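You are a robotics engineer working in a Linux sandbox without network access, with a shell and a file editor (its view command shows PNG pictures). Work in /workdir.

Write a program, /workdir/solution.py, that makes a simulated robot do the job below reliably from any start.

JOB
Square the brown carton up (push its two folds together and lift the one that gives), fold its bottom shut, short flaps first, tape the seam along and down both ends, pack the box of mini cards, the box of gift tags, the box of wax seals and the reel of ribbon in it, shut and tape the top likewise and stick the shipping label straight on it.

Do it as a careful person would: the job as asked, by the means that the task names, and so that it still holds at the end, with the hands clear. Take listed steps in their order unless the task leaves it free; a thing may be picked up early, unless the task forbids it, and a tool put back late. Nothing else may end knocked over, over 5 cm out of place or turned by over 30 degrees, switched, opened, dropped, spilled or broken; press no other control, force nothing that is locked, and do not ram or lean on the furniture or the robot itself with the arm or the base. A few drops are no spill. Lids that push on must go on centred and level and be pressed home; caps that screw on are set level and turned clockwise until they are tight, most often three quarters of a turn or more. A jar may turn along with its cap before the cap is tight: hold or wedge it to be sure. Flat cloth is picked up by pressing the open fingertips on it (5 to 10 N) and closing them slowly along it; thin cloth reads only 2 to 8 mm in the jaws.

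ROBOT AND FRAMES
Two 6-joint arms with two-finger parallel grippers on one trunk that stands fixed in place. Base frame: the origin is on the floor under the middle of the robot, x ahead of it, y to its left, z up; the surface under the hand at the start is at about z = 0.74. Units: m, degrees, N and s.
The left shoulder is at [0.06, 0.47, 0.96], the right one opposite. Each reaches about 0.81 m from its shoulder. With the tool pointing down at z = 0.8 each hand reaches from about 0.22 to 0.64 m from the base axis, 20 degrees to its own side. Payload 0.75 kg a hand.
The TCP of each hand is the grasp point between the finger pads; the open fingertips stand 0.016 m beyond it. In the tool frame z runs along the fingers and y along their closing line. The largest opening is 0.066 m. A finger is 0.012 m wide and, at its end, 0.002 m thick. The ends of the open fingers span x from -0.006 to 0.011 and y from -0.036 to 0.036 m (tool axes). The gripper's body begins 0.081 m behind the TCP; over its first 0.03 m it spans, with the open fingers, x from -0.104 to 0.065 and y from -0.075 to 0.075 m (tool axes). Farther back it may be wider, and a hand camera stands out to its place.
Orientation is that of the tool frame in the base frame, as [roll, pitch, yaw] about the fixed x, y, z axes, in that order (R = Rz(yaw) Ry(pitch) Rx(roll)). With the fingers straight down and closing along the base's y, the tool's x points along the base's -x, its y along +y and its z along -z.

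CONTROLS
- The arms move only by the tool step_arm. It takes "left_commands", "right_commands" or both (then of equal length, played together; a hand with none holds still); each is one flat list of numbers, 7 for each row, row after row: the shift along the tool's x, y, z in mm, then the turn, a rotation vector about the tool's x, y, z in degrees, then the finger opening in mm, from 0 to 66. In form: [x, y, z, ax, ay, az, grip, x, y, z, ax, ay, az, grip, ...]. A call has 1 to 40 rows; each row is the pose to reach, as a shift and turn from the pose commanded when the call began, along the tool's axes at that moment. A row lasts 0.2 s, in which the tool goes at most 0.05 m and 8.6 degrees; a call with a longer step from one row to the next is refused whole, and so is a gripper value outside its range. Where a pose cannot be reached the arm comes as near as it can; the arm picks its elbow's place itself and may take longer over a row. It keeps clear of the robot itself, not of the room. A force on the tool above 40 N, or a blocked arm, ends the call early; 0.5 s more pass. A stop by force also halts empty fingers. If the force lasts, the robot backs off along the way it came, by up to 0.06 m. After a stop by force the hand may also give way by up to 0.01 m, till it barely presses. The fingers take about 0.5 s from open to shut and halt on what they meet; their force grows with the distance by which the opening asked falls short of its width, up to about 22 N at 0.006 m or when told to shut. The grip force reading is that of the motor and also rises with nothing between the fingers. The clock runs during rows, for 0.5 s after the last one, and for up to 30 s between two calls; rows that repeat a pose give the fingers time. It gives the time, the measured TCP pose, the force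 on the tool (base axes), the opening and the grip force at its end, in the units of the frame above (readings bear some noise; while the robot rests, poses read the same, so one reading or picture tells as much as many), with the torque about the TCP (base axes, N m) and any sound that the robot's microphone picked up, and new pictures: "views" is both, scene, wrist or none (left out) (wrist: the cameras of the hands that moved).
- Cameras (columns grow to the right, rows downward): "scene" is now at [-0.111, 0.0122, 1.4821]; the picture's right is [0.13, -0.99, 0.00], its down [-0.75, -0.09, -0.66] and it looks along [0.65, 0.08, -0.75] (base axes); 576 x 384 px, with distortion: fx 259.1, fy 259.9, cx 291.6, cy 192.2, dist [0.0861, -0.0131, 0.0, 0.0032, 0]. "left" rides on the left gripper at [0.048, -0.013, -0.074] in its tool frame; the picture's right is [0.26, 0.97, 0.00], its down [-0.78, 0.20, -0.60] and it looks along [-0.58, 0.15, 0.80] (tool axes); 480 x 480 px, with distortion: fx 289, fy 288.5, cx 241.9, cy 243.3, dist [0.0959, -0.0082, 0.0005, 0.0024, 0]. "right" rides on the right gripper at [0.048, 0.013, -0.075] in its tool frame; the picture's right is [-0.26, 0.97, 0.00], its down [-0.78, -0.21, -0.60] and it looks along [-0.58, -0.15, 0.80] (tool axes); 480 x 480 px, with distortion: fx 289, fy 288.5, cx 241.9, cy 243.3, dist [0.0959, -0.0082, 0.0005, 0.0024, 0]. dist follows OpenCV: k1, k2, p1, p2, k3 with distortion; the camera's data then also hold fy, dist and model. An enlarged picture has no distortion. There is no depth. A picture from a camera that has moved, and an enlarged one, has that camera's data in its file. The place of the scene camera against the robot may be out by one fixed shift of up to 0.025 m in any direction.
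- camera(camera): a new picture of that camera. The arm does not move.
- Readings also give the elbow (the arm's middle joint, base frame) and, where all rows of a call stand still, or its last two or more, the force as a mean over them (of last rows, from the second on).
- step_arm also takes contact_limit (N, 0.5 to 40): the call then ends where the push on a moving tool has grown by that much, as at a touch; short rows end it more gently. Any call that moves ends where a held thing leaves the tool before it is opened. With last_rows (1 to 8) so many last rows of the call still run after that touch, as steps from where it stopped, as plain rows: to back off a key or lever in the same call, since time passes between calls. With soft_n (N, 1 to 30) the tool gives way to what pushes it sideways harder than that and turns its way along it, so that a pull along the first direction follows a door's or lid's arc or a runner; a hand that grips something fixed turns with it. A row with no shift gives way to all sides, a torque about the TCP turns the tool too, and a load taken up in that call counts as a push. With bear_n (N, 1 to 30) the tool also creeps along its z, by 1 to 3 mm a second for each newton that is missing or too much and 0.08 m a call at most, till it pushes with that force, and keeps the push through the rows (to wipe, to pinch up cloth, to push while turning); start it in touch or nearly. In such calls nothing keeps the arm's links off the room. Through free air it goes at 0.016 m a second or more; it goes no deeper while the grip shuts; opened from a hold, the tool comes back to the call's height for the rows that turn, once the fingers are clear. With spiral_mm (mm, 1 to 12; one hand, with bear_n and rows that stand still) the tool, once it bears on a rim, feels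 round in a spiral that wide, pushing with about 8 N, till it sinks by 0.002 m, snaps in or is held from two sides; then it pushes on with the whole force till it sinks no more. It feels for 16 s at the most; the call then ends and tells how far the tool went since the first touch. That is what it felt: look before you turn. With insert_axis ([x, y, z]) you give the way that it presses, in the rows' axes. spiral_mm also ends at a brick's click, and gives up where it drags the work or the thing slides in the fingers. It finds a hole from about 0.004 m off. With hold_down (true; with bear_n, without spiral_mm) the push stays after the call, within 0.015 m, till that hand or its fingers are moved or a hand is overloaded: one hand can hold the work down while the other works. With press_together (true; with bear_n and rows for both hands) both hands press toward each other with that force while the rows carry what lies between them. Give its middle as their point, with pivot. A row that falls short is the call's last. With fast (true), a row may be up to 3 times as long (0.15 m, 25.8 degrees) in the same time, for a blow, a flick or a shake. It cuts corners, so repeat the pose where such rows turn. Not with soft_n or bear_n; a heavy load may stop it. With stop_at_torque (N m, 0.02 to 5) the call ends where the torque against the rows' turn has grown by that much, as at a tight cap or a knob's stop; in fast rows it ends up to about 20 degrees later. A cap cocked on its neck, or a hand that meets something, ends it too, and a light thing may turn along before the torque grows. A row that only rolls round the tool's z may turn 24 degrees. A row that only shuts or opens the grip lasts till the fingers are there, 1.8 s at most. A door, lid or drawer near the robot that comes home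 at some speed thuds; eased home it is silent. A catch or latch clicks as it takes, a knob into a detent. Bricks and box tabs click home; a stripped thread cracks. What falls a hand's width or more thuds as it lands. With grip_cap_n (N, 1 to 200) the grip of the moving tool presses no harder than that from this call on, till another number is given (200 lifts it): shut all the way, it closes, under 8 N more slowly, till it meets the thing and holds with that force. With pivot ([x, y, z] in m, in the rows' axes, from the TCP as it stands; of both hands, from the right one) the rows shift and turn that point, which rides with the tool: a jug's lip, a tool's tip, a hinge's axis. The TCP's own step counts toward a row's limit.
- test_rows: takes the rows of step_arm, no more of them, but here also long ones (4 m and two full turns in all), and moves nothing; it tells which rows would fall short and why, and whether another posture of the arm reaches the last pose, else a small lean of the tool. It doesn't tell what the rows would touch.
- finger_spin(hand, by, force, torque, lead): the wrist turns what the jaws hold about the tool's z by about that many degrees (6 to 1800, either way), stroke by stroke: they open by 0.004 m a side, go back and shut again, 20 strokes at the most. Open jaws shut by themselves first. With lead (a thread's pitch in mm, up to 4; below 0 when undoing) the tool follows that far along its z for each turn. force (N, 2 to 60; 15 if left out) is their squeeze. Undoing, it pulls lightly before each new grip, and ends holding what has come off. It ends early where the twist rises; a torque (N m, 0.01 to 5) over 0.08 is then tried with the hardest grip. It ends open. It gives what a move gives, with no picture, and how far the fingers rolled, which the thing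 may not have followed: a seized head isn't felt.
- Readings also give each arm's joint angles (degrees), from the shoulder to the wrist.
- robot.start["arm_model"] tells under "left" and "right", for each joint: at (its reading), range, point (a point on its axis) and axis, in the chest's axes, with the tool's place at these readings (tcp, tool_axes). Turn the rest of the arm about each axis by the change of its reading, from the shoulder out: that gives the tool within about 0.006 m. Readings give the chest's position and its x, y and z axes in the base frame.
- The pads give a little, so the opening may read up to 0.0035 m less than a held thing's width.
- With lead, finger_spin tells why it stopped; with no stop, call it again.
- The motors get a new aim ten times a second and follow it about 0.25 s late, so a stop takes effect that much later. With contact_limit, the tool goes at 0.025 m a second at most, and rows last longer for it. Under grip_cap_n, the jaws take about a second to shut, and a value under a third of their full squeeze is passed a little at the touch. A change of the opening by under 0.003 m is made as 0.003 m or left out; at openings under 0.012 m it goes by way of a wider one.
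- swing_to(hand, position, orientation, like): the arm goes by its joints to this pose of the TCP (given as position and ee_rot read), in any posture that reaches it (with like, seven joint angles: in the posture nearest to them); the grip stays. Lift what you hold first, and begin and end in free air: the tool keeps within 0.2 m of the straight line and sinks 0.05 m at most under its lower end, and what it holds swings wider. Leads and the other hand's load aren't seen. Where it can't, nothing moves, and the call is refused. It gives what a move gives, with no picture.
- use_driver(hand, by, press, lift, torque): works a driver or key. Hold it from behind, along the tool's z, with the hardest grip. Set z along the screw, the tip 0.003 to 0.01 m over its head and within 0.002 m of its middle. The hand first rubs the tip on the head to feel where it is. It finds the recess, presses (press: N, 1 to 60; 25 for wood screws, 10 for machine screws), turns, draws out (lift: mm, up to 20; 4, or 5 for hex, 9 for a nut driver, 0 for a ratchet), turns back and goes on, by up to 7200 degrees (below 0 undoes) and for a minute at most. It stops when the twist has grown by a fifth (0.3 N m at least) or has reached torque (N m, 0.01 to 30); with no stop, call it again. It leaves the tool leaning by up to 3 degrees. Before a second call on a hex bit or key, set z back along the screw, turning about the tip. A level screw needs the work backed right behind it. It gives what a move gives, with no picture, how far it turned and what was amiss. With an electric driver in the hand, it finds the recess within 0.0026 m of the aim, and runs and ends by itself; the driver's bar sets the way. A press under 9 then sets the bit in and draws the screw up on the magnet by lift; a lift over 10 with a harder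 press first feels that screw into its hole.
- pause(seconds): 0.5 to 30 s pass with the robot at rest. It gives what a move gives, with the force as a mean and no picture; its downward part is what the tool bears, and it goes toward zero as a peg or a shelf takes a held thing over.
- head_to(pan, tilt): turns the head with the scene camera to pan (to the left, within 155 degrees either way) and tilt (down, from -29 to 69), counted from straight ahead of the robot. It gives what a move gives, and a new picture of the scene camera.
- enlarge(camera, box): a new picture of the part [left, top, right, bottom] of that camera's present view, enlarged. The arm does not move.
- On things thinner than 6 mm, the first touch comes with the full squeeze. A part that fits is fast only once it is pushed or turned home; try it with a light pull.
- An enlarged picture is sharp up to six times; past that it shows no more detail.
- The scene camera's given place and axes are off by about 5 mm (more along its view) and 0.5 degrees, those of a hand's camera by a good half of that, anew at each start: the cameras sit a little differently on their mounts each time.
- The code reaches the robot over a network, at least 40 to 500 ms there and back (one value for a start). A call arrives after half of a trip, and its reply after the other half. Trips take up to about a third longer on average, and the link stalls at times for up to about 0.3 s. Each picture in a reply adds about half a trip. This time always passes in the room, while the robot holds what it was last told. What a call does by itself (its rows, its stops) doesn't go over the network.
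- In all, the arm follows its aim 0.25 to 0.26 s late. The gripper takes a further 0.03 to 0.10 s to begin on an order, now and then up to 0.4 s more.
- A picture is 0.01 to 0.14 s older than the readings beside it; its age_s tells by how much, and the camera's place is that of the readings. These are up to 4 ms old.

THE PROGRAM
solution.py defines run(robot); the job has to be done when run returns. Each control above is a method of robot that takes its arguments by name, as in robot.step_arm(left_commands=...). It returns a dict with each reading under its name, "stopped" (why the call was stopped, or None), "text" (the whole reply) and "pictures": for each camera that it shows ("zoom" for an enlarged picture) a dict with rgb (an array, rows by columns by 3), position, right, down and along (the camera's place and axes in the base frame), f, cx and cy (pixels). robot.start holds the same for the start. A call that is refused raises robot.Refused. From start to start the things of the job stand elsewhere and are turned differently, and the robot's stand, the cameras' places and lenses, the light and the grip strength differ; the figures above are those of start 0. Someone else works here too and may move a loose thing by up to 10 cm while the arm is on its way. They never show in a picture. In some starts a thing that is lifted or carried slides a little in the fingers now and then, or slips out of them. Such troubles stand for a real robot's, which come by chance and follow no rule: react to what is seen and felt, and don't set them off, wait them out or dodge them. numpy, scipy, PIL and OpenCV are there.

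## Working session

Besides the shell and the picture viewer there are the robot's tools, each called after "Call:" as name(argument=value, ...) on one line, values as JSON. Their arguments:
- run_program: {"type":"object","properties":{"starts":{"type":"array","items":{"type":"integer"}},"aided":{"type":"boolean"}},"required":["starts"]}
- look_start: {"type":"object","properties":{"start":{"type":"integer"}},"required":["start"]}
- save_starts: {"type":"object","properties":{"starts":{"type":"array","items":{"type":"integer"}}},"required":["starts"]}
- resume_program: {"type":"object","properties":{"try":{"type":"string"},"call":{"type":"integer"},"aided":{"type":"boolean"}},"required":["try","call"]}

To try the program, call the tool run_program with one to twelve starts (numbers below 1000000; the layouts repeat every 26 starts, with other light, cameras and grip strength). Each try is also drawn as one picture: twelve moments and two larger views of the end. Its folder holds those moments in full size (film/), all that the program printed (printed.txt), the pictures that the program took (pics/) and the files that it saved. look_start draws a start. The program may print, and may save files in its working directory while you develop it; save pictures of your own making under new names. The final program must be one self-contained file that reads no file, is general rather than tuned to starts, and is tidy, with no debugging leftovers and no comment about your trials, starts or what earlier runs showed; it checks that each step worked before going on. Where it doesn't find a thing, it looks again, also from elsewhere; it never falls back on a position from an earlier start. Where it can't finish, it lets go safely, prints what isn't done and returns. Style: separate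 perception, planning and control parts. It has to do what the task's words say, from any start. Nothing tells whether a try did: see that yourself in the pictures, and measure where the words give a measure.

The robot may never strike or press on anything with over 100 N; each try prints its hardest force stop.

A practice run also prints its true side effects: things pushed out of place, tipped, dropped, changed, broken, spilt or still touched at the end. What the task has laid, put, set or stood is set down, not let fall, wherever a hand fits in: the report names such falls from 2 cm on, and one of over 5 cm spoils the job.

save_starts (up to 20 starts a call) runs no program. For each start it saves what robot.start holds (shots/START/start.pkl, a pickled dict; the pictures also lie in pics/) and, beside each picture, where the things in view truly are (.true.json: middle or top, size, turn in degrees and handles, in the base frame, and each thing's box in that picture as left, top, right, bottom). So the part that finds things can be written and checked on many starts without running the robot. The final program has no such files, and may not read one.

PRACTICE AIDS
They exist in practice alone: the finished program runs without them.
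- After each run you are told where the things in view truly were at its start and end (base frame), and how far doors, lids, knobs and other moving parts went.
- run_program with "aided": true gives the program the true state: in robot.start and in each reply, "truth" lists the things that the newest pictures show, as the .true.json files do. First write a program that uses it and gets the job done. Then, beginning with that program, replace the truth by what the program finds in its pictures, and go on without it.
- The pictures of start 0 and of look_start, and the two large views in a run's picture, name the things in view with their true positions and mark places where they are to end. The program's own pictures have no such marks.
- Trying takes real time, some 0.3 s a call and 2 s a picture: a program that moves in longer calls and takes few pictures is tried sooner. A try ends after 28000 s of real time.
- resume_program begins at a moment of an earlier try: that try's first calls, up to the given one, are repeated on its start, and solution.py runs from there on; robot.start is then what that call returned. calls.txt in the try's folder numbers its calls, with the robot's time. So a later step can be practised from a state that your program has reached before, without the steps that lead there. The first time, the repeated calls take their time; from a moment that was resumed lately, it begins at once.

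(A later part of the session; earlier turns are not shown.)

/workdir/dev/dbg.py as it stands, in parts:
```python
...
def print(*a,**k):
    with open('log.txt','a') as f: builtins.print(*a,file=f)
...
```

Call:
run_program(starts=[116,117,118,119,120,121,122,123,124,125,126,127])

```text
start 116: the program ran to its end; ended at 1162 s after 632 calls; force stops 0; side effects: order gun on the floor; picture: runs/104_start116/film.png
truly, at the start (base frame, m): brown carton middle [0.488, 0.01, 0.741], turned -106.0 degrees; box of mini cards middle [0.309, 0.301, 0.757], turned -149.0 degrees; brown carton inside top [0.445, 0.022, 0.813], turned -106.0 degrees; box of gift tags middle [0.429, 0.289, 0.754], turned -95.0 degrees; box of wax seals middle [0.471, 0.176, 0.755], turned 6.0 degrees; reel of ribbon middle [0.618, 0.25, 0.754], turned 29.0 degrees; shipping label middle [0.648, -0.27, 0.815], turned -90.0 degrees; brown carton back bottom flap middle [0.368, -0.102, 0.75], turned to 0.0 degrees (shut 90.0, open 0.0); brown carton back wall middle [0.45, -0.125, 0.75], turned to 178.0 degrees (shut 90.0, open 0.0); brown carton front bottom flap middle [0.406, 0.033, 0.741], turned to 0.0 degrees (shut 90.0, open 0.0); brown carton left bottom flap middle [0.417, 0.061, 0.747], turned to 0.0 degrees (shut 90.0, open 0.0); brown carton back top flap middle [0.532, -0.148, 0.75], turned to 0.0 degrees (shut 90.0, open 0.0); brown carton left wall middle [0.496, 0.039, 0.747], turned to 2.0 degrees (shut 90.0, open 0.0); brown carton front top flap middle [0.57, -0.014, 0.741], turned to 0.0 degrees (shut 90.0, open 0.0); brown carton left top flap middle [0.575, 0.016, 0.747], turned to 0.0 degrees (shut 90.0, open 0.0); pack of tissue paper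 middle [0.535, 0.45, 0.748], turned 2.0 degrees
truly, at the end (base frame, m): brown carton middle [0.424, 0.021, 0.791], turned -50.0 degrees; box of wax seals middle [0.4, -0.011, 0.792], turned 41.0 degrees; reel of ribbon middle [0.346, -0.053, 0.792], turned -79.0 degrees; shipping label middle [0.648, -0.27, 0.815], turned -90.0 degrees; brown carton back top flap middle [0.338, -0.059, 0.866], turned to 46.1 degrees (shut 90.0, open 0.0); pack of tissue paper middle [0.535, 0.45, 0.748], turned 2.0 degrees
truly, parts that move: brown carton back bottom flap turns from 90 (shut) to 0 (open) degrees: 0 at the start, -7.5 to 90.4 on the way, 90 at the end; brown carton back wall turns from 90 (shut) to 0 (open) degrees: 178 at the start, 45 to 178 on the way, 92.7 at the end; brown carton front bottom flap turns from 90 (shut) to 0 (open) degrees: 0 at the start, 0 to 90.5 on the way, 90 at the end; brown carton left bottom flap turns from 90 (shut) to 0 (open) degrees: 0 at the start, 0 to 154.3 on the way, 89.7 at the end; brown carton back top flap turns from 90 (shut) to 0 (open) degrees: 0 at the start, -108.7 to 90.4 on the way, 46.1 at the end; brown carton left wall turns from 90 (shut) to 0 (open) degrees: 2 at the start, 2 to 135 on the way, 87.3 at the end; brown carton front top flap turns from 90 (shut) to 0 (open) degrees: 0 at the start, -106.8 to 90.4 on the way, 47 at the end; brown carton left top flap turns from 90 (shut) to 0 (open) degrees: 0 at the start, -65.7 to 152 on the way, 91.9 at the end
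Trying again, as an arm was stopped: stopped in row 8 (right hand): the held thing left the tool.
Trying again, as an arm was stopped: stopped in row 7 (right hand): the held thing left the tool.
Trying again, as the tape gun is not to be seen.
Trying again, as the tape gun is not to be seen.
Stopped (the tape gun is not to be seen). Not done: shutting and taping the top, labelling.

start 117: the program ran to its end; ended at 1145 s after 590 calls; force stops 0; side effects: none; picture: runs/104_start117/film.png
truly, at the start (base frame, m): brown carton middle [0.427, -0.025, 0.741], turned -92.0 degrees; box of mini cards middle [0.5, 0.302, 0.757], turned -173.0 degrees; brown carton inside top [0.383, -0.023, 0.813], turned -92.0 degrees; box of gift tags middle [0.425, 0.123, 0.754], turned -11.0 degrees; box of wax seals middle [0.576, 0.217, 0.755], turned 156.0 degrees; reel of ribbon middle [0.421, 0.212, 0.754], turned -16.0 degrees; shipping label middle [0.686, -0.294, 0.815], turned -90.0 degrees; brown carton back bottom flap middle [0.336, -0.161, 0.75], turned to 0.0 degrees (shut 90.0, open 0.0); brown carton front bottom flap middle [0.342, -0.022, 0.741], turned to 0.0 degrees (shut 90.0, open 0.0); brown carton left bottom flap middle [0.347, 0.008, 0.747], turned to 0.0 degrees (shut 90.0, open 0.0); brown carton back wall middle [0.421, -0.165, 0.75], turned to 178.0 degrees (shut 90.0, open 0.0); brown carton left wall middle [0.428, 0.005, 0.747], turned to 2.0 degrees (shut 90.0, open 0.0); brown carton back top flap middle [0.507, -0.169, 0.75], turned to 0.0 degrees (shut 90.0, open 0.0); brown carton left top flap middle [0.51, 0.001, 0.747], turned to 0.0 degrees (shut 90.0, open 0.0); brown carton front top flap middle [0.513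, -0.029, 0.741], turned to 0.0 degrees (shut 90.0, open 0.0); pack of tissue paper middle [0.535, 0.45, 0.748], turned 2.0 degrees
truly, at the end (base frame, m): brown carton middle [0.419, 0.002, 0.791], turned -50.0 degrees; reel of ribbon middle [0.347, -0.077, 0.791], turned -38.0 degrees; shipping label middle [0.339, -0.067, 0.843], turned 39.0 degrees; blue tape gun middle [0.475, -0.408, 0.769], turned 4.0 degrees; brown carton back top flap middle [0.34, -0.072, 0.841], turned to 90.1 degrees (shut 90.0, open 0.0); brown carton right top flap middle [0.407, -0.098, 0.837], turned to 91.2 degrees (shut 90.0, open 0.0)
truly, parts that move: brown carton back bottom flap turns from 90 (shut) to 0 (open) degrees: 0 at the start, -8.9 to 90.4 on the way, 90 at the end; brown carton front bottom flap turns from 90 (shut) to 0 (open) degrees: 0 at the start, 0 to 90.5 on the way, 90.1 at the end; brown carton left bottom flap turns from 90 (shut) to 0 (open) degrees: 0 at the start, 0 to 151.9 on the way, 89.7 at the end; brown carton back wall turns from 90 (shut) to 0 (open) degrees: 178 at the start, 45 to 178 on the way, 92.8 at the end; brown carton left wall turns from 90 (shut) to 0 (open) degrees: 2 at the start, 2 to 135 on the way, 87.2 at the end; brown carton back top flap turns from 90 (shut) to 0 (open) degrees: 0 at the start, -107.9 to 90.4 on the way, 90.1 at the end; brown carton left top flap turns from 90 (shut) to 0 (open) degrees: 0 at the start, -67.7 to 151.8 on the way, 91.1 at the end; brown carton front top flap turns from 90 (shut) to 0 (open) degrees: 0 at the start, -107 to 90.4 on the way, 90.3 at the end
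The carton is packed, taped and labelled.

start 118: the program ran to its end; ended at 1238 s after 637 calls; force stops 0; side effects: none; picture: runs/104_start118/film.png
truly, at the start (base frame, m): brown carton middle [0.403, -0.057, 0.741], turned -72.0 degrees; box of mini cards middle [0.473, 0.143, 0.757], turned -96.0 degrees; brown carton inside top [0.36, -0.071, 0.813], turned -72.0 degrees; box of gift tags middle [0.392, 0.316, 0.754], turned -178.0 degrees; box of wax seals middle [0.531, 0.252, 0.755], turned -17.0 degrees; reel of ribbon middle [0.652, 0.184, 0.754], turned -68.0 degrees; shipping label middle [0.72, -0.295, 0.815], turned -80.0 degrees; brown carton left bottom flap middle [0.315, -0.054, 0.747], turned to 0.0 degrees (shut 90.0, open 0.0); brown carton front bottom flap middle [0.321, -0.083, 0.741], turned to 0.0 degrees (shut 90.0, open 0.0); brown carton back bottom flap middle [0.365, -0.216, 0.75], turned to 0.0 degrees (shut 90.0, open 0.0); brown carton left wall middle [0.393, -0.028, 0.747], turned to 2.0 degrees (shut 90.0, open 0.0); brown carton back wall middle [0.446, -0.19, 0.75], turned to 178.0 degrees (shut 90.0, open 0.0); brown carton left top flap middle [0.471, -0.003, 0.747], turned to 0.0 degrees (shut 90.0, open 0.0); brown carton front top flap middle [0.484, -0.031, 0.741], turned to 0.0 degrees (shut 90.0, open 0.0); brown carton back top flap middle [0.527, -0.164, 0.75], turned to 0.0 degrees (shut 90.0, open 0.0)
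truly, at the end (base frame, m): brown carton middle [0.423, 0.005, 0.791], turned -47.0 degrees; reel of ribbon middle [0.356, -0.074, 0.791], turned -178.0 degrees; shipping label middle [0.342, -0.069, 0.843], turned 44.0 degrees; brown carton back top flap middle [0.345, -0.07, 0.841], turned to 90.1 degrees (shut 90.0, open 0.0)
truly, parts that move: brown carton left bottom flap turns from 90 (shut) to 0 (open) degrees: 0 at the start, 0 to 155 on the way, 89.7 at the end; brown carton front bottom flap turns from 90 (shut) to 0 (open) degrees: 0 at the start, 0 to 90.5 on the way, 90.1 at the end; brown carton back bottom flap turns from 90 (shut) to 0 (open) degrees: 0 at the start, -9.6 to 90.4 on the way, 90.1 at the end; brown carton left wall turns from 90 (shut) to 0 (open) degrees: 2 at the start, 2 to 135 on the way, 88.9 at the end; brown carton back wall turns from 90 (shut) to 0 (open) degrees: 178 at the start, 45 to 178 on the way, 91.1 at the end; brown carton left top flap turns from 90 (shut) to 0 (open) degrees: 0 at the start, -66 to 150.7 on the way, 90 at the end; brown carton front top flap turns from 90 (shut) to 0 (open) degrees: 0 at the start, -109.3 to 90.4 on the way, 90.3 at the end; brown carton back top flap turns from 90 (shut) to 0 (open) degrees: 0 at the start, -108.7 to 90.5 on the way, 90.1 at the end
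Trying again, as the fold does not rise.
Trying again, as an arm was stopped: stopped in row 8 (left hand): the held thing left the tool.
The carton is packed, taped and labelled.

start 119: the program ran to its end; ended at 1084 s after 628 calls; force stops 0; side effects: none; picture: runs/104_start119/film.png
truly, at the start (base frame, m): brown carton middle [0.456, 0.07, 0.741], turned -119.0 degrees; box of mini cards middle [0.398, 0.292, 0.757], turned -4.0 degrees; brown carton inside top [0.417, 0.092, 0.813], turned -119.0 degrees; box of gift tags middle [0.363, 0.403, 0.754], turned -88.0 degrees; box of wax seals middle [0.511, 0.264, 0.755], turned 136.0 degrees; reel of ribbon middle [0.614, 0.196, 0.754], turned 155.0 degrees; shipping label middle [0.705, -0.162, 0.815], turned -86.0 degrees; brown carton back bottom flap middle [0.313, -0.011, 0.75], turned to 0.0 degrees (shut 90.0, open 0.0); brown carton back wall middle [0.388, -0.052, 0.75], turned to 178.0 degrees (shut 90.0, open 0.0); brown carton front bottom flap middle [0.381, 0.112, 0.741], turned to 0.0 degrees (shut 90.0, open 0.0); brown carton back top flap middle [0.463, -0.094, 0.75], turned to 0.0 degrees (shut 90.0, open 0.0); brown carton left bottom flap middle [0.399, 0.136, 0.747], turned to 0.0 degrees (shut 90.0, open 0.0); brown carton left wall middle [0.47, 0.097, 0.747], turned to 2.0 degrees (shut 90.0, open 0.0); brown carton front top flap middle [0.531, 0.029, 0.741], turned to 0.0 degrees (shut 90.0, open 0.0); brown carton left top flap middle [0.542, 0.057, 0.747], turned to 0.0 degrees (shut 90.0, open 0.0); pack of tissue paper middle [0.535, 0.5, 0.748], turned 2.0 degrees
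truly, at the end (base frame, m): brown carton middle [0.424, 0.008, 0.791], turned -51.0 degrees; reel of ribbon middle [0.345, -0.059, 0.792], turned 46.0 degrees; shipping label middle [0.705, -0.163, 0.815], turned -86.0 degrees; pack of backing boards middle [0.5, -0.545, 0.749], turned -2.0 degrees
truly, parts that move: brown carton back bottom flap turns from 90 (shut) to 0 (open) degrees: 0 at the start, -10.6 to 91.2 on the way, 90 at the end; brown carton back wall turns from 90 (shut) to 0 (open) degrees: 178 at the start, 45 to 178 on the way, 90.1 at the end; brown carton front bottom flap turns from 90 (shut) to 0 (open) degrees: 0 at the start, 0 to 91.4 on the way, 90 at the end; brown carton back top flap turns from 90 (shut) to 0 (open) degrees: 0 at the start, -108.5 to 90.4 on the way, 90.4 at the end; brown carton left bottom flap turns from 90 (shut) to 0 (open) degrees: 0 at the start, 0 to 150.8 on the way, 89.8 at the end; brown carton left wall turns from 90 (shut) to 0 (open) degrees: 2 at the start, 2 to 135 on the way, 89.9 at the end; brown carton front top flap turns from 90 (shut) to 0 (open) degrees: 0 at the start, -103.6 to 90.4 on the way, 90.3 at the end; brown carton left top flap turns from 90 (shut) to 0 (open) degrees: 0 at the start, -62.2 to 147.7 on the way, 90.3 at the end
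Trying again, as the flap is not between the fingers.
Trying again, as an arm was stopped: stopped in row 11 (right hand): the held thing left the tool.
Trying again, as the tape gun is not to be seen.
Trying again, as the tape gun is not to be seen.
Stopped (the tape gun is not to be seen). Not done: shutting and taping the top, labelling.

start 120: the program ran to its end; ended at 1389 s after 726 calls; force stops 0; side effects: none; picture: runs/104_start120/film.png
truly, at the start (base frame, m): brown carton middle [0.44, 0.0, 0.741], turned -90.0 degrees; box of mini cards middle [0.299, 0.243, 0.757], turned -88.0 degrees; brown carton inside top [0.395, 0.0, 0.813], turned -90.0 degrees; box of gift tags middle [0.345, 0.384, 0.754], turned -103.0 degrees; box of wax seals middle [0.606, 0.231, 0.755], turned -131.0 degrees; reel of ribbon middle [0.492, 0.278, 0.754], turned -41.0 degrees; shipping label middle [0.648, -0.27, 0.815], turned -90.0 degrees; brown carton back bottom flap middle [0.355, -0.14, 0.75], turned to 0.0 degrees (shut 90.0, open 0.0); brown carton front bottom flap middle [0.355, 0.0, 0.741], turned to 0.0 degrees (shut 90.0, open 0.0); brown carton left bottom flap middle [0.358, 0.03, 0.747], turned to 0.0 degrees (shut 90.0, open 0.0); brown carton back wall middle [0.44, -0.14, 0.75], turned to 178.0 degrees (shut 90.0, open 0.0); brown carton left wall middle [0.44, 0.03, 0.747], turned to 2.0 degrees (shut 90.0, open 0.0); pack of tissue paper middle [0.535, 0.45, 0.748], turned 2.0 degrees; brown carton back top flap middle [0.525, -0.14, 0.75], turned to 0.0 degrees (shut 90.0, open 0.0); brown carton front top flap middle [0.525, 0.0, 0.741], turned to 0.0 degrees (shut 90.0, open 0.0); brown carton left top flap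 middle [0.522, 0.03, 0.747], turned to 0.0 degrees (shut 90.0, open 0.0)
truly, at the end (base frame, m): brown carton middle [0.413, -0.001, 0.791], turned -51.0 degrees; reel of ribbon middle [0.337, -0.077, 0.791], turned -151.0 degrees; shipping label middle [0.332, -0.066, 0.843], turned 39.0 degrees; blue tape gun middle [0.464, -0.427, 0.769], turned 11.0 degrees; brown carton right top flap middle [0.4, -0.101, 0.838], turned to 90.1 degrees (shut 90.0, open 0.0); brown carton back top flap middle [0.333, -0.074, 0.841], turned to 90.0 degrees (shut 90.0, open 0.0)
truly, parts that move: brown carton back bottom flap turns from 90 (shut) to 0 (open) degrees: 0 at the start, -7.9 to 90.4 on the way, 90.1 at the end; brown carton front bottom flap turns from 90 (shut) to 0 (open) degrees: 0 at the start, 0 to 90.5 on the way, 90 at the end; brown carton left bottom flap turns from 90 (shut) to 0 (open) degrees: 0 at the start, 0 to 153.8 on the way, 89.7 at the end; brown carton back wall turns from 90 (shut) to 0 (open) degrees: 178 at the start, 45 to 178 on the way, 92.6 at the end; brown carton left wall turns from 90 (shut) to 0 (open) degrees: 2 at the start, 2 to 135 on the way, 87.4 at the end; brown carton back top flap turns from 90 (shut) to 0 (open) degrees: 0 at the start, -96.8 to 91 on the way, 90 at the end; brown carton front top flap turns from 90 (shut) to 0 (open) degrees: 0 at the start, -108.3 to 90.4 on the way, 90.3 at the end; brown carton left top flap turns from 90 (shut) to 0 (open) degrees: 0 at the start, -67.9 to 151.2 on the way, 91.3 at the end
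Trying again, as the tape does not stick.
The carton is packed, taped and labelled.

start 121: the program ran to its end; ended at 1128 s after 615 calls; force stops 0; side effects: none; picture: runs/104_start121/film.png
truly, at the start (base frame, m): brown carton middle [0.404, -0.071, 0.741], turned -81.0 degrees; box of mini cards middle [0.33, 0.15, 0.757], turned -33.0 degrees; brown carton inside top [0.36, -0.078, 0.813], turned -81.0 degrees; box of gift tags middle [0.438, 0.109, 0.754], turned -84.0 degrees; box of wax seals middle [0.597, 0.266, 0.755], turned -174.0 degrees; reel of ribbon middle [0.312, 0.305, 0.754], turned -80.0 degrees; shipping label middle [0.742, -0.285, 0.815], turned -72.0 degrees; brown carton front bottom flap middle [0.32, -0.085, 0.741], turned to 0.0 degrees (shut 90.0, open 0.0); brown carton back bottom flap middle [0.342, -0.223, 0.75], turned to 0.0 degrees (shut 90.0, open 0.0); brown carton left bottom flap middle [0.319, -0.054, 0.747], turned to 0.0 degrees (shut 90.0, open 0.0); brown carton back wall middle [0.426, -0.21, 0.75], turned to 178.0 degrees (shut 90.0, open 0.0); brown carton left wall middle [0.4, -0.042, 0.747], turned to 2.0 degrees (shut 90.0, open 0.0); brown carton left top flap middle [0.481, -0.029, 0.747], turned to 0.0 degrees (shut 90.0, open 0.0); brown carton front top flap middle [0.489, -0.058, 0.741], turned to 0.0 degrees (shut 90.0, open 0.0); brown carton back top flap middle [0.511, -0.196, 0.75], turned to 0.0 degrees (shut 90.0, open 0.0); pack of tissue paper middle [0.535, 0.4, 0.748], turned 2.0 degrees
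truly, at the end (base frame, m): brown carton middle [0.427, -0.009, 0.791], turned -50.0 degrees; reel of ribbon middle [0.352, -0.086, 0.792], turned 173.0 degrees; shipping label middle [0.346, -0.077, 0.843], turned 42.0 degrees; blue tape gun middle [0.448, -0.431, 0.769], turned -7.0 degrees; brown carton back top flap middle [0.349, -0.084, 0.841], turned to 90.1 degrees (shut 90.0, open 0.0); brown carton right top flap middle [0.416, -0.109, 0.838], turned to 90.3 degrees (shut 90.0, open 0.0); brown carton back wall middle [0.322, -0.107, 0.791], turned to 92.8 degrees (shut 90.0, open 0.0); pack of tissue paper middle [0.535, 0.4, 0.748], turned 2.0 degrees
truly, parts that move: brown carton front bottom flap turns from 90 (shut) to 0 (open) degrees: 0 at the start, 0 to 90.5 on the way, 90 at the end; brown carton back bottom flap turns from 90 (shut) to 0 (open) degrees: 0 at the start, -9.8 to 90.4 on the way, 90 at the end; brown carton left bottom flap turns from 90 (shut) to 0 (open) degrees: 0 at the start, 0 to 154.8 on the way, 89.7 at the end; brown carton back wall turns from 90 (shut) to 0 (open) degrees: 178 at the start, 45 to 178 on the way, 92.8 at the end; brown carton left wall turns from 90 (shut) to 0 (open) degrees: 2 at the start, 2 to 135 on the way, 87.2 at the end; brown carton left top flap turns from 90 (shut) to 0 (open) degrees: 0 at the start, -64.6 to 154.3 on the way, 93.3 at the end; brown carton front top flap turns from 90 (shut) to 0 (open) degrees: 0 at the start, -107.9 to 90.4 on the way, 90.4 at the end; brown carton back top flap turns from 90 (shut) to 0 (open) degrees: 0 at the start, -110.3 to 90.4 on the way, 90.1 at the end
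The carton is packed, taped and labelled.

start 122: the program ran to its end; ended at 1169 s after 613 calls; force stops 0; side effects: none; picture: runs/104_start122/film.png
truly, at the start (base frame, m): brown carton middle [0.371, -0.014, 0.741], turned -80.0 degrees; box of mini cards middle [0.442, 0.193, 0.757], turned 2.0 degrees; brown carton inside top [0.327, -0.022, 0.813], turned -80.0 degrees; box of gift tags middle [0.323, 0.209, 0.754], turned 162.0 degrees; box of wax seals middle [0.445, 0.322, 0.755], turned -107.0 degrees; reel of ribbon middle [0.565, 0.146, 0.754], turned 114.0 degrees; shipping label middle [0.633, -0.239, 0.815], turned -74.0 degrees; brown carton back wall middle [0.394, -0.152, 0.75], turned to 178.0 degrees (shut 90.0, open 0.0); brown carton back bottom flap middle [0.31, -0.166, 0.75], turned to 0.0 degrees (shut 90.0, open 0.0); brown carton front bottom flap middle [0.287, -0.028, 0.741], turned to 0.0 degrees (shut 90.0, open 0.0); brown carton left wall middle [0.366, 0.016, 0.747], turned to 2.0 degrees (shut 90.0, open 0.0); brown carton left bottom flap middle [0.285, 0.002, 0.747], turned to 0.0 degrees (shut 90.0, open 0.0); brown carton back top flap middle [0.478, -0.138, 0.75], turned to 0.0 degrees (shut 90.0, open 0.0); brown carton front top flap middle [0.455, 0.0, 0.741], turned to 0.0 degrees (shut 90.0, open 0.0); brown carton left top flap middle [0.447, 0.029, 0.747], turned to 0.0 degrees (shut 90.0, open 0.0); pack of tissue paper middle [0.535, 0.45, 0.748], turned 2.0 degrees
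truly, at the end (base frame, m): brown carton middle [0.429, -0.015, 0.791], turned -49.0 degrees; reel of ribbon middle [0.357, -0.092, 0.789], turned 20.0 degrees; shipping label middle [0.346, -0.086, 0.843], turned 41.0 degrees; blue tape gun middle [0.477, -0.437, 0.769], turned -6.0 degrees; brown carton back top flap middle [0.351, -0.09, 0.841], turned to 90.1 degrees (shut 90.0, open 0.0); brown carton right top flap middle [0.418, -0.115, 0.836], turned to 92.3 degrees (shut 90.0, open 0.0); brown carton back wall middle [0.324, -0.113, 0.791], turned to 92.7 degrees (shut 90.0, open 0.0)
truly, parts that move: brown carton back wall turns from 90 (shut) to 0 (open) degrees: 178 at the start, 45 to 178 on the way, 92.7 at the end; brown carton back bottom flap turns from 90 (shut) to 0 (open) degrees: 0 at the start, -9.8 to 90.5 on the way, 90.1 at the end; brown carton front bottom flap turns from 90 (shut) to 0 (open) degrees: 0 at the start, 0 to 90.5 on the way, 90.1 at the end; brown carton left wall turns from 90 (shut) to 0 (open) degrees: 2 at the start, 2 to 135 on the way, 87.3 at the end; brown carton left bottom flap turns from 90 (shut) to 0 (open) degrees: 0 at the start, 0 to 154.6 on the way, 89.7 at the end; brown carton back top flap turns from 90 (shut) to 0 (open) degrees: 0 at the start, -108.8 to 90.4 on the way, 90.1 at the end; brown carton front top flap turns from 90 (shut) to 0 (open) degrees: 0 at the start, -107.1 to 90.4 on the way, 90.3 at the end; brown carton left top flap turns from 90 (shut) to 0 (open) degrees: 0 at the start, -68.7 to 145 on the way, 90 at the end
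The carton is packed, taped and labelled.

start 123: the program ran to its end; ended at 659 s after 327 calls; force stops 0; side effects: none; picture: runs/104_start123/film.png
truly, at the start (base frame, m): brown carton middle [0.457, -0.102, 0.741], turned -98.0 degrees; box of mini cards middle [0.41, 0.142, 0.757], turned -112.0 degrees; brown carton inside top [0.413, -0.096, 0.813], turned -98.0 degrees; box of gift tags middle [0.315, 0.321, 0.754], turned -54.0 degrees; box of wax seals middle [0.621, 0.208, 0.755], turned -16.0 degrees; reel of ribbon middle [0.522, 0.185, 0.754], turned 124.0 degrees; shipping label middle [0.75, -0.345, 0.815], turned -112.0 degrees; brown carton left bottom flap middle [0.38, -0.06, 0.747], turned to 0.0 degrees (shut 90.0, open 0.0); brown carton front bottom flap middle [0.373, -0.09, 0.741], turned to 0.0 degrees (shut 90.0, open 0.0); brown carton back bottom flap middle [0.353, -0.228, 0.75], turned to 0.0 degrees (shut 90.0, open 0.0); brown carton left wall middle [0.462, -0.072, 0.747], turned to 2.0 degrees (shut 90.0, open 0.0); brown carton back wall middle [0.438, -0.24, 0.75], turned to 178.0 degrees (shut 90.0, open 0.0); pack of tissue paper middle [0.535, 0.35, 0.748], turned 2.0 degrees; brown carton left top flap middle [0.543, -0.084, 0.747], turned to 0.0 degrees (shut 90.0, open 0.0); brown carton front top flap middle [0.542, -0.114, 0.741], turned to 0.0 degrees (shut 90.0, open 0.0); brown carton back top flap middle [0.522, -0.252, 0.75], turned to 0.0 degrees (shut 90.0, open 0.0)
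truly, at the end (base frame, m): brown carton middle [0.403, 0.043, 0.791], turned -54.0 degrees; box of mini cards middle [0.412, 0.182, 0.757], turned -106.0 degrees; brown carton inside top [0.345, 0.001, 0.747], turned -54.0 degrees; box of gift tags middle [0.315, 0.321, 0.754], turned -54.0 degrees; box of wax seals middle [0.621, 0.208, 0.755], turned -16.0 degrees; reel of ribbon middle [0.522, 0.185, 0.754], turned 124.0 degrees; shipping label middle [0.75, -0.345, 0.815], turned -112.0 degrees; brown carton left top flap middle [0.275, 0.097, 0.868], turned to -31.6 degrees (shut 90.0, open 0.0); blue tape gun middle [0.477, -0.46, 0.769], turned 15.0 degrees; brown carton right top flap middle [0.417, -0.097, 0.868], turned to -32.3 degrees (shut 90.0, open 0.0); brown carton back top flap middle [0.265, -0.06, 0.862], turned to -55.2 degrees (shut 90.0, open 0.0)
truly, parts that move: brown carton left bottom flap turns from 90 (shut) to 0 (open) degrees: 0 at the start, 0 to 154.2 on the way, 92.2 at the end; brown carton front bottom flap turns from 90 (shut) to 0 (open) degrees: 0 at the start, 0 to 90.7 on the way, 90.4 at the end; brown carton back bottom flap turns from 90 (shut) to 0 (open) degrees: 0 at the start, -8.3 to 90.6 on the way, 90.4 at the end; brown carton left wall turns from 90 (shut) to 0 (open) degrees: 2 at the start, 2 to 135 on the way, 89.2 at the end; brown carton back wall turns from 90 (shut) to 0 (open) degrees: 178 at the start, 45 to 178 on the way, 90.8 at the end; brown carton left top flap turns from 90 (shut) to 0 (open) degrees: 0 at the start, -66.6 to 0 on the way, -31.6 at the end; brown carton front top flap turns from 90 (shut) to 0 (open) degrees: 0 at the start, -108.7 to 3.5 on the way, -55.4 at the end; brown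 carton back top flap turns from 90 (shut) to 0 (open) degrees: 0 at the start, -108.6 to 4.3 on the way, -55.2 at the end
Trying again, as the box of mini cards is out of reach.
Trying again, as the box of mini cards is out of reach.
Trying again, as the box of mini cards is out of reach.
Stopped (the box of mini cards is out of reach). Not done: packing, folding the short top flaps, shutting and taping the top, labelling.

start 124: the program ran to its end; ended at 1124 s after 592 calls; force stops 0; side effects: none; picture: runs/104_start124/film.png
truly, at the start (base frame, m): brown carton middle [0.39, -0.026, 0.741], turned -103.0 degrees; box of mini cards middle [0.401, 0.218, 0.757], turned -89.0 degrees; brown carton inside top [0.347, -0.015, 0.813], turned -103.0 degrees; box of gift tags middle [0.34, 0.316, 0.754], turned 3.0 degrees; box of wax seals middle [0.491, 0.308, 0.755], turned -117.0 degrees; reel of ribbon middle [0.549, 0.165, 0.754], turned -145.0 degrees; shipping label middle [0.712, -0.267, 0.815], turned -77.0 degrees; brown carton back bottom flap middle [0.275, -0.142, 0.75], turned to 0.0 degrees (shut 90.0, open 0.0); brown carton front bottom flap middle [0.307, -0.006, 0.741], turned to 0.0 degrees (shut 90.0, open 0.0); brown carton left bottom flap middle [0.318, 0.023, 0.747], turned to 0.0 degrees (shut 90.0, open 0.0); brown carton back wall middle [0.358, -0.162, 0.75], turned to 178.0 degrees (shut 90.0, open 0.0); brown carton left wall middle [0.397, 0.004, 0.747], turned to 2.0 degrees (shut 90.0, open 0.0); brown carton back top flap middle [0.441, -0.181, 0.75], turned to 0.0 degrees (shut 90.0, open 0.0); brown carton front top flap middle [0.474, -0.045, 0.741], turned to 0.0 degrees (shut 90.0, open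 0.0); brown carton left top flap middle [0.477, -0.015, 0.747], turned to 0.0 degrees (shut 90.0, open 0.0); blue tape gun middle [0.475, -0.35, 0.769], turned 27.0 degrees
truly, at the end (base frame, m): brown carton middle [0.426, -0.01, 0.791], turned -49.0 degrees; reel of ribbon middle [0.353, -0.082, 0.792], turned 106.0 degrees; shipping label middle [0.346, -0.085, 0.843], turned 42.0 degrees; blue tape gun middle [0.47, -0.364, 0.769], turned 29.0 degrees; brown carton back top flap middle [0.35, -0.085, 0.841], turned to 90.1 degrees (shut 90.0, open 0.0); brown carton right top flap middle [0.417, -0.11, 0.837], turned to 90.6 degrees (shut 90.0, open 0.0); brown carton back wall middle [0.323, -0.109, 0.791], turned to 92.8 degrees (shut 90.0, open 0.0)
truly, parts that move: brown carton back bottom flap turns from 90 (shut) to 0 (open) degrees: 0 at the start, -8.3 to 90.4 on the way, 90 at the end; brown carton front bottom flap turns from 90 (shut) to 0 (open) degrees: 0 at the start, 0 to 90.5 on the way, 90 at the end; brown carton left bottom flap turns from 90 (shut) to 0 (open) degrees: 0 at the start, 0 to 156.1 on the way, 89.7 at the end; brown carton back wall turns from 90 (shut) to 0 (open) degrees: 178 at the start, 45 to 178 on the way, 92.8 at the end; brown carton left wall turns from 90 (shut) to 0 (open) degrees: 2 at the start, 2 to 135 on the way, 87.2 at the end; brown carton back top flap turns from 90 (shut) to 0 (open) degrees: 0 at the start, -108.2 to 90.4 on the way, 90.1 at the end; brown carton front top flap turns from 90 (shut) to 0 (open) degrees: 0 at the start, -108.5 to 90.4 on the way, 90.3 at the end; brown carton left top flap turns from 90 (shut) to 0 (open) degrees: 0 at the start, -68.4 to 151.4 on the way, 91.4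 at the end
The carton is packed, taped and labelled.

start 125: the program ran to its end; ended at 1125 s after 615 calls; force stops 0; side effects: none; picture: runs/104_start125/film.png
truly, at the start (base frame, m): brown carton middle [0.495, -0.126, 0.741], turned -74.0 degrees; box of mini cards middle [0.6, 0.24, 0.757], turned 9.0 degrees; brown carton inside top [0.453, -0.138, 0.813], turned -74.0 degrees; box of gift tags middle [0.376, 0.275, 0.754], turned 2.0 degrees; box of wax seals middle [0.506, 0.112, 0.755], turned -168.0 degrees; reel of ribbon middle [0.38, 0.129, 0.754], turned 120.0 degrees; shipping label middle [0.741, -0.294, 0.815], turned -98.0 degrees; brown carton front bottom flap middle [0.413, -0.149, 0.741], turned to 0.0 degrees (shut 90.0, open 0.0); brown carton left bottom flap middle [0.408, -0.119, 0.747], turned to 0.0 degrees (shut 90.0, open 0.0); brown carton back bottom flap middle [0.451, -0.284, 0.75], turned to 0.0 degrees (shut 90.0, open 0.0); brown carton left wall middle [0.487, -0.097, 0.747], turned to 2.0 degrees (shut 90.0, open 0.0); brown carton back wall middle [0.534, -0.261, 0.75], turned to 178.0 degrees (shut 90.0, open 0.0); brown carton left top flap middle [0.566, -0.075, 0.747], turned to 0.0 degrees (shut 90.0, open 0.0); brown carton front top flap middle [0.578, -0.103, 0.741], turned to 0.0 degrees (shut 90.0, open 0.0); brown carton back top flap middle [0.616, -0.237, 0.75], turned to 0.0 degrees (shut 90.0, open 0.0); blue tape gun middle [0.442, -0.487, 0.769], turned 4.0 degrees
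truly, at the end (base frame, m): brown carton middle [0.427, -0.001, 0.791], turned -49.0 degrees; reel of ribbon middle [0.354, -0.074, 0.792], turned 105.0 degrees; shipping label middle [0.351, -0.069, 0.843], turned 40.0 degrees; blue tape gun middle [0.436, -0.489, 0.769], turned 3.0 degrees; brown carton back top flap middle [0.35, -0.076, 0.841], turned to 90.1 degrees (shut 90.0, open 0.0); brown carton right top flap middle [0.418, -0.101, 0.838], turned to 90.1 degrees (shut 90.0, open 0.0); brown carton back wall middle [0.323, -0.099, 0.791], turned to 92.7 degrees (shut 90.0, open 0.0)
truly, parts that move: brown carton front bottom flap turns from 90 (shut) to 0 (open) degrees: 0 at the start, -0.1 to 90.5 on the way, 90.1 at the end; brown carton left bottom flap turns from 90 (shut) to 0 (open) degrees: 0 at the start, 0 to 152.7 on the way, 89.7 at the end; brown carton back bottom flap turns from 90 (shut) to 0 (open) degrees: 0 at the start, -9.8 to 90.4 on the way, 90 at the end; brown carton left wall turns from 90 (shut) to 0 (open) degrees: 2 at the start, 2 to 135 on the way, 87.3 at the end; brown carton back wall turns from 90 (shut) to 0 (open) degrees: 178 at the start, 45 to 178 on the way, 92.7 at the end; brown carton left top flap turns from 90 (shut) to 0 (open) degrees: 0 at the start, -63.3 to 151.9 on the way, 91 at the end; brown carton front top flap turns from 90 (shut) to 0 (open) degrees: 0 at the start, -103.6 to 90.4 on the way, 90.3 at the end; brown carton back top flap turns from 90 (shut) to 0 (open) degrees: 0 at the start, -106.9 to 90.4 on the way, 90.1 at the end
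The carton is packed, taped and labelled.

start 126: the program ran to its end; ended at 1085 s after 598 calls; force stops 0; side effects: none; picture: runs/104_start126/film.png
truly, at the start (base frame, m): brown carton middle [0.438, 0.095, 0.741], turned -116.0 degrees; box of mini cards middle [0.588, 0.359, 0.757], turned -78.0 degrees; brown carton inside top [0.398, 0.114, 0.813], turned -116.0 degrees; box of gift tags middle [0.344, 0.415, 0.754], turned 163.0 degrees; box of wax seals middle [0.343, 0.29, 0.755], turned 140.0 degrees; reel of ribbon middle [0.48, 0.265, 0.754], turned 150.0 degrees; shipping label middle [0.609, -0.114, 0.815], turned -88.0 degrees; brown carton back bottom flap middle [0.3, 0.007, 0.75], turned to 0.0 degrees (shut 90.0, open 0.0); brown carton back wall middle [0.376, -0.031, 0.75], turned to 178.0 degrees (shut 90.0, open 0.0); brown carton back top flap middle [0.453, -0.068, 0.75], turned to 0.0 degrees (shut 90.0, open 0.0); brown carton front bottom flap middle [0.361, 0.132, 0.741], turned to 0.0 degrees (shut 90.0, open 0.0); brown carton left bottom flap middle [0.377, 0.158, 0.747], turned to 0.0 degrees (shut 90.0, open 0.0); brown carton left wall middle [0.451, 0.122, 0.747], turned to 2.0 degrees (shut 90.0, open 0.0); pack of tissue paper middle [0.485, 0.55, 0.748], turned 2.0 degrees; brown carton front top flap middle [0.515, 0.057, 0.741], turned to 0.0 degrees (shut 90.0, open 0.0); brown carton left top flap middle [0.525, 0.086, 0.747], turned to 0.0 degrees (shut 90.0, open 0.0)
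truly, at the end (base frame, m): brown carton middle [0.407, 0.103, 0.791], turned -51.0 degrees; reel of ribbon middle [0.33, 0.031, 0.792], turned 70.0 degrees; shipping label middle [0.327, 0.03, 0.843], turned 40.0 degrees; blue tape gun middle [0.423, -0.295, 0.769], turned 3.0 degrees; pack of backing boards middle [0.45, -0.495, 0.749], turned -2.0 degrees; brown carton left top flap middle [0.314, 0.108, 0.838], turned to 90.0 degrees (shut 90.0, open 0.0); brown carton left wall middle [0.29, 0.134, 0.791], turned to 87.2 degrees (shut 90.0, open 0.0); pack of tissue paper middle [0.485, 0.55, 0.748], turned 2.0 degrees; brown carton front top flap middle [0.38, 0.081, 0.841], turned to 90.3 degrees (shut 90.0, open 0.0)
truly, parts that move: brown carton back bottom flap turns from 90 (shut) to 0 (open) degrees: 0 at the start, -7.7 to 90.4 on the way, 90 at the end; brown carton back wall turns from 90 (shut) to 0 (open) degrees: 178 at the start, 45 to 178 on the way, 92.8 at the end; brown carton back top flap turns from 90 (shut) to 0 (open) degrees: 0 at the start, -102.7 to 90.4 on the way, 90.1 at the end; brown carton front bottom flap turns from 90 (shut) to 0 (open) degrees: 0 at the start, 0 to 90.4 on the way, 90 at the end; brown carton left bottom flap turns from 90 (shut) to 0 (open) degrees: 0 at the start, 0 to 152.5 on the way, 89.7 at the end; brown carton left wall turns from 90 (shut) to 0 (open) degrees: 2 at the start, 2 to 135 on the way, 87.2 at the end; brown carton front top flap turns from 90 (shut) to 0 (open) degrees: 0 at the start, -104.8 to 90.4 on the way, 90.3 at the end; brown carton left top flap turns from 90 (shut) to 0 (open) degrees: 0 at the start, -65.7 to 148.2 on the way, 90 at the end
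The carton is packed, taped and labelled.

start 127: the program ran to its end; ended at 1173 s after 649 calls; force stops 0; side effects: none; picture: runs/104_start127/film.png
truly, at the start (base frame, m): box of mini cards middle [0.322, 0.281, 0.757], turned -104.0 degrees; brown carton inside top [0.456, 0.044, 0.813], turned 174.0 degrees; box of gift tags middle [0.541, 0.291, 0.754], turned -87.0 degrees; box of wax seals middle [0.464, 0.229, 0.755], turned 78.0 degrees; reel of ribbon middle [0.369, 0.381, 0.754], turned 98.0 degrees; shipping label middle [0.598, -0.22, 0.815], turned -90.0 degrees; brown carton back top flap middle [0.305, -0.072, 0.75], turned to 0.0 degrees (shut 90.0, open 0.0); brown carton back wall middle [0.313, 0.013, 0.75], turned to 178.0 degrees (shut 90.0, open 0.0); brown carton back bottom flap middle [0.321, 0.098, 0.75], turned to 0.0 degrees (shut 90.0, open 0.0); brown carton front top flap middle [0.444, -0.086, 0.741], turned to 0.0 degrees (shut 90.0, open 0.0); brown carton left top flap middle [0.474, -0.085, 0.747], turned to 0.0 degrees (shut 90.0, open 0.0); brown carton left wall middle [0.482, -0.004, 0.747], turned to 2.0 degrees (shut 90.0, open 0.0); brown carton front bottom flap middle [0.46, 0.084, 0.741], turned to 0.0 degrees (shut 90.0, open 0.0); brown carton left bottom flap middle [0.49, 0.078, 0.747], turned to 0.0 degrees (shut 90.0, open 0.0); blue tape gun middle [0.424, -0.366, 0.769], turned 10.0 degrees; pack of tissue paper middle [0.485, 0.5, 0.748], turned 2.0 degrees
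truly, at the end (base frame, m): brown carton middle [0.422, 0.024, 0.791], turned -51.0 degrees; reel of ribbon middle [0.343, -0.047, 0.792], turned -12.0 degrees; shipping label middle [0.341, -0.043, 0.843], turned 40.0 degrees; blue tape gun middle [0.415, -0.37, 0.769], turned 12.0 degrees; pack of backing boards middle [0.45, -0.545, 0.749], turned -2.0 degrees; pack of tissue paper middle [0.485, 0.5, 0.748], turned 2.0 degrees
truly, parts that move: brown carton back top flap turns from 90 (shut) to 0 (open) degrees: 0 at the start, -108.7 to 90.4 on the way, 90.1 at the end; brown carton back wall turns from 90 (shut) to 0 (open) degrees: 178 at the start, 45 to 178 on the way, 92.8 at the end; brown carton back bottom flap turns from 90 (shut) to 0 (open) degrees: 0 at the start, -10.1 to 90.4 on the way, 90 at the end; brown carton front top flap turns from 90 (shut) to 0 (open) degrees: 0 at the start, -112.7 to 90.3 on the way, 90.3 at the end; brown carton left top flap turns from 90 (shut) to 0 (open) degrees: 0 at the start, -66.6 to 144.6 on the way, 90 at the end; brown carton left wall turns from 90 (shut) to 0 (open) degrees: 2 at the start, 2 to 135 on the way, 87.2 at the end; brown carton front bottom flap turns from 90 (shut) to 0 (open) degrees: 0 at the start, 0 to 90.4 on the way, 90.1 at the end; brown carton left bottom flap turns from 90 (shut) to 0 (open) degrees: 0 at the start, 0 to 153.7 on the way, 89.7 at the end
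The carton is packed, taped and labelled.
```

```bash
cd /workdir; cat > /tmp/seq2.py <<'E'
import sys
L=[l.split() for l in open(sys.argv[1]+'/calls.txt')]
m={'step_arm':'s','swing_to':'W','enlarge':'e','head_to':'H','camera':'c','pause':'p','test_rows':'t'}
s=''.join(m[l[3]] for l in L)
for i in range(int(sys.argv[2]),len(s),50): print(i+1,L[i][1],' '.join(s[j:j+10] for j in range(i,i+50,10)))
E
for s in 116 119; do python3 /tmp/seq2.py runs/104_start$s 200; ls runs/104_start$s/pics | grep png | tail -42 | tr '\n' ' '; echo; done
```

```text
201 357.9 sWsWeWWsss ssesssssWe HeWsssesss sesesessss ssssssssss
251 448.0 ssssssssss essssssWsW eeWscWeWsW sssssssssW WeWsWsssss
301 564.8 sssssWWeeW sWssssssss sWWeWWssss ssWWeeWWss ssssWWeeHe
351 659.3 eWscWWsscs sssWssssss WeHeeWscWW ssscssssWs sssssWeHee
401 744.9 WscWWssssc sssssWssss ssWeHeWsss scsssssWss sssssWeWWs
451 819.4 sssssWWeWs sssssspssW eWssssssss pssWeeWsWs ssssssssWW
501 923.8 eWWssssses ssssWeHeWs ssessssese ssssssssss ssssssWsWe
551 1019.8 WWssssesss sssWeHeWsc WWscWsWeWW sssssessss sWeHeWscWW
601 1105.2 scWsWeWWss sssessssWe HeWscWWscW sW 
443_zoom.png 444_zoom.png 447_left.png 454_left.png 469_zoom.png 470_scene.png 471_zoom.png 477_left.png 492_zoom.png 504_zoom.png 517_zoom.png 532_zoom.png 533_zoom.png 549_zoom.png 557_zoom.png 564_zoom.png 565_scene.png 566_zoom.png 571_zoom.png 576_zoom.png 578_zoom.png 599_zoom.png 606_zoom.png 614_zoom.png 615_scene.png 616_zoom.png 619_right.png 623_right.png 627_zoom.png 635_zoom.png 642_zoom.png 643_scene.png 644_zoom.png 647_right.png 651_right.png 655_zoom.png 663_zoom.png 669_zoom.png 670_scene.png 671_zoom.png 674_right.png 678_right.png 
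201 337.9 ssssessssW eHeWsssess ssesesesss ssssssssss ssssssssse
251 439.5 sssssssWsW eeWscWeWsW ssssssssWW eWsWssssss ssssWWeeWs
301 540.4 Wsssssssss WWeWWsssss sWWeeWWsss sssWWeeHeW ssscsssssW
351 618.9 sssssssWeH eWsssscsss ssWssssssW eHeWsssscs ssssWsssss
401 688.2 ssWeHeWsss cssssWssss ssWeWWssss ssWWeWssss sssspssWeW
451 772.8 ssssssssps sWeeWsWsss ssssssWWeW Wsssssesss sssWeHeWss
501 858.7 sesssseses esssssssss ssssssssss sssssesWsW eWWssssess
551 963.8 ssssWeHeWs cWWscWsWeW Wsssssesss ssssWeHeWs cWWscWsWeW
601 1043.9 Wsssssesss ssssWeHeWs cWWscWsW  
425_zoom.png 431_left.png 446_zoom.png 447_scene.png 448_zoom.png 453_left.png 466_zoom.png 478_zoom.png 492_zoom.png 507_zoom.png 508_zoom.png 524_zoom.png 532_zoom.png 540_zoom.png 541_scene.png 542_zoom.png 547_zoom.png 552_zoom.png 554_zoom.png 556_zoom.png 582_zoom.png 587_zoom.png 595_zoom.png 603_zoom.png 604_scene.png 605_zoom.png 608_right.png 612_right.png 616_zoom.png 624_zoom.png 633_zoom.png 634_scene.png 635_zoom.png 638_right.png 642_right.png 646_zoom.png 654_zoom.png 663_zoom.png 664_scene.png 665_zoom.png 668_right.png 672_right.png 
```

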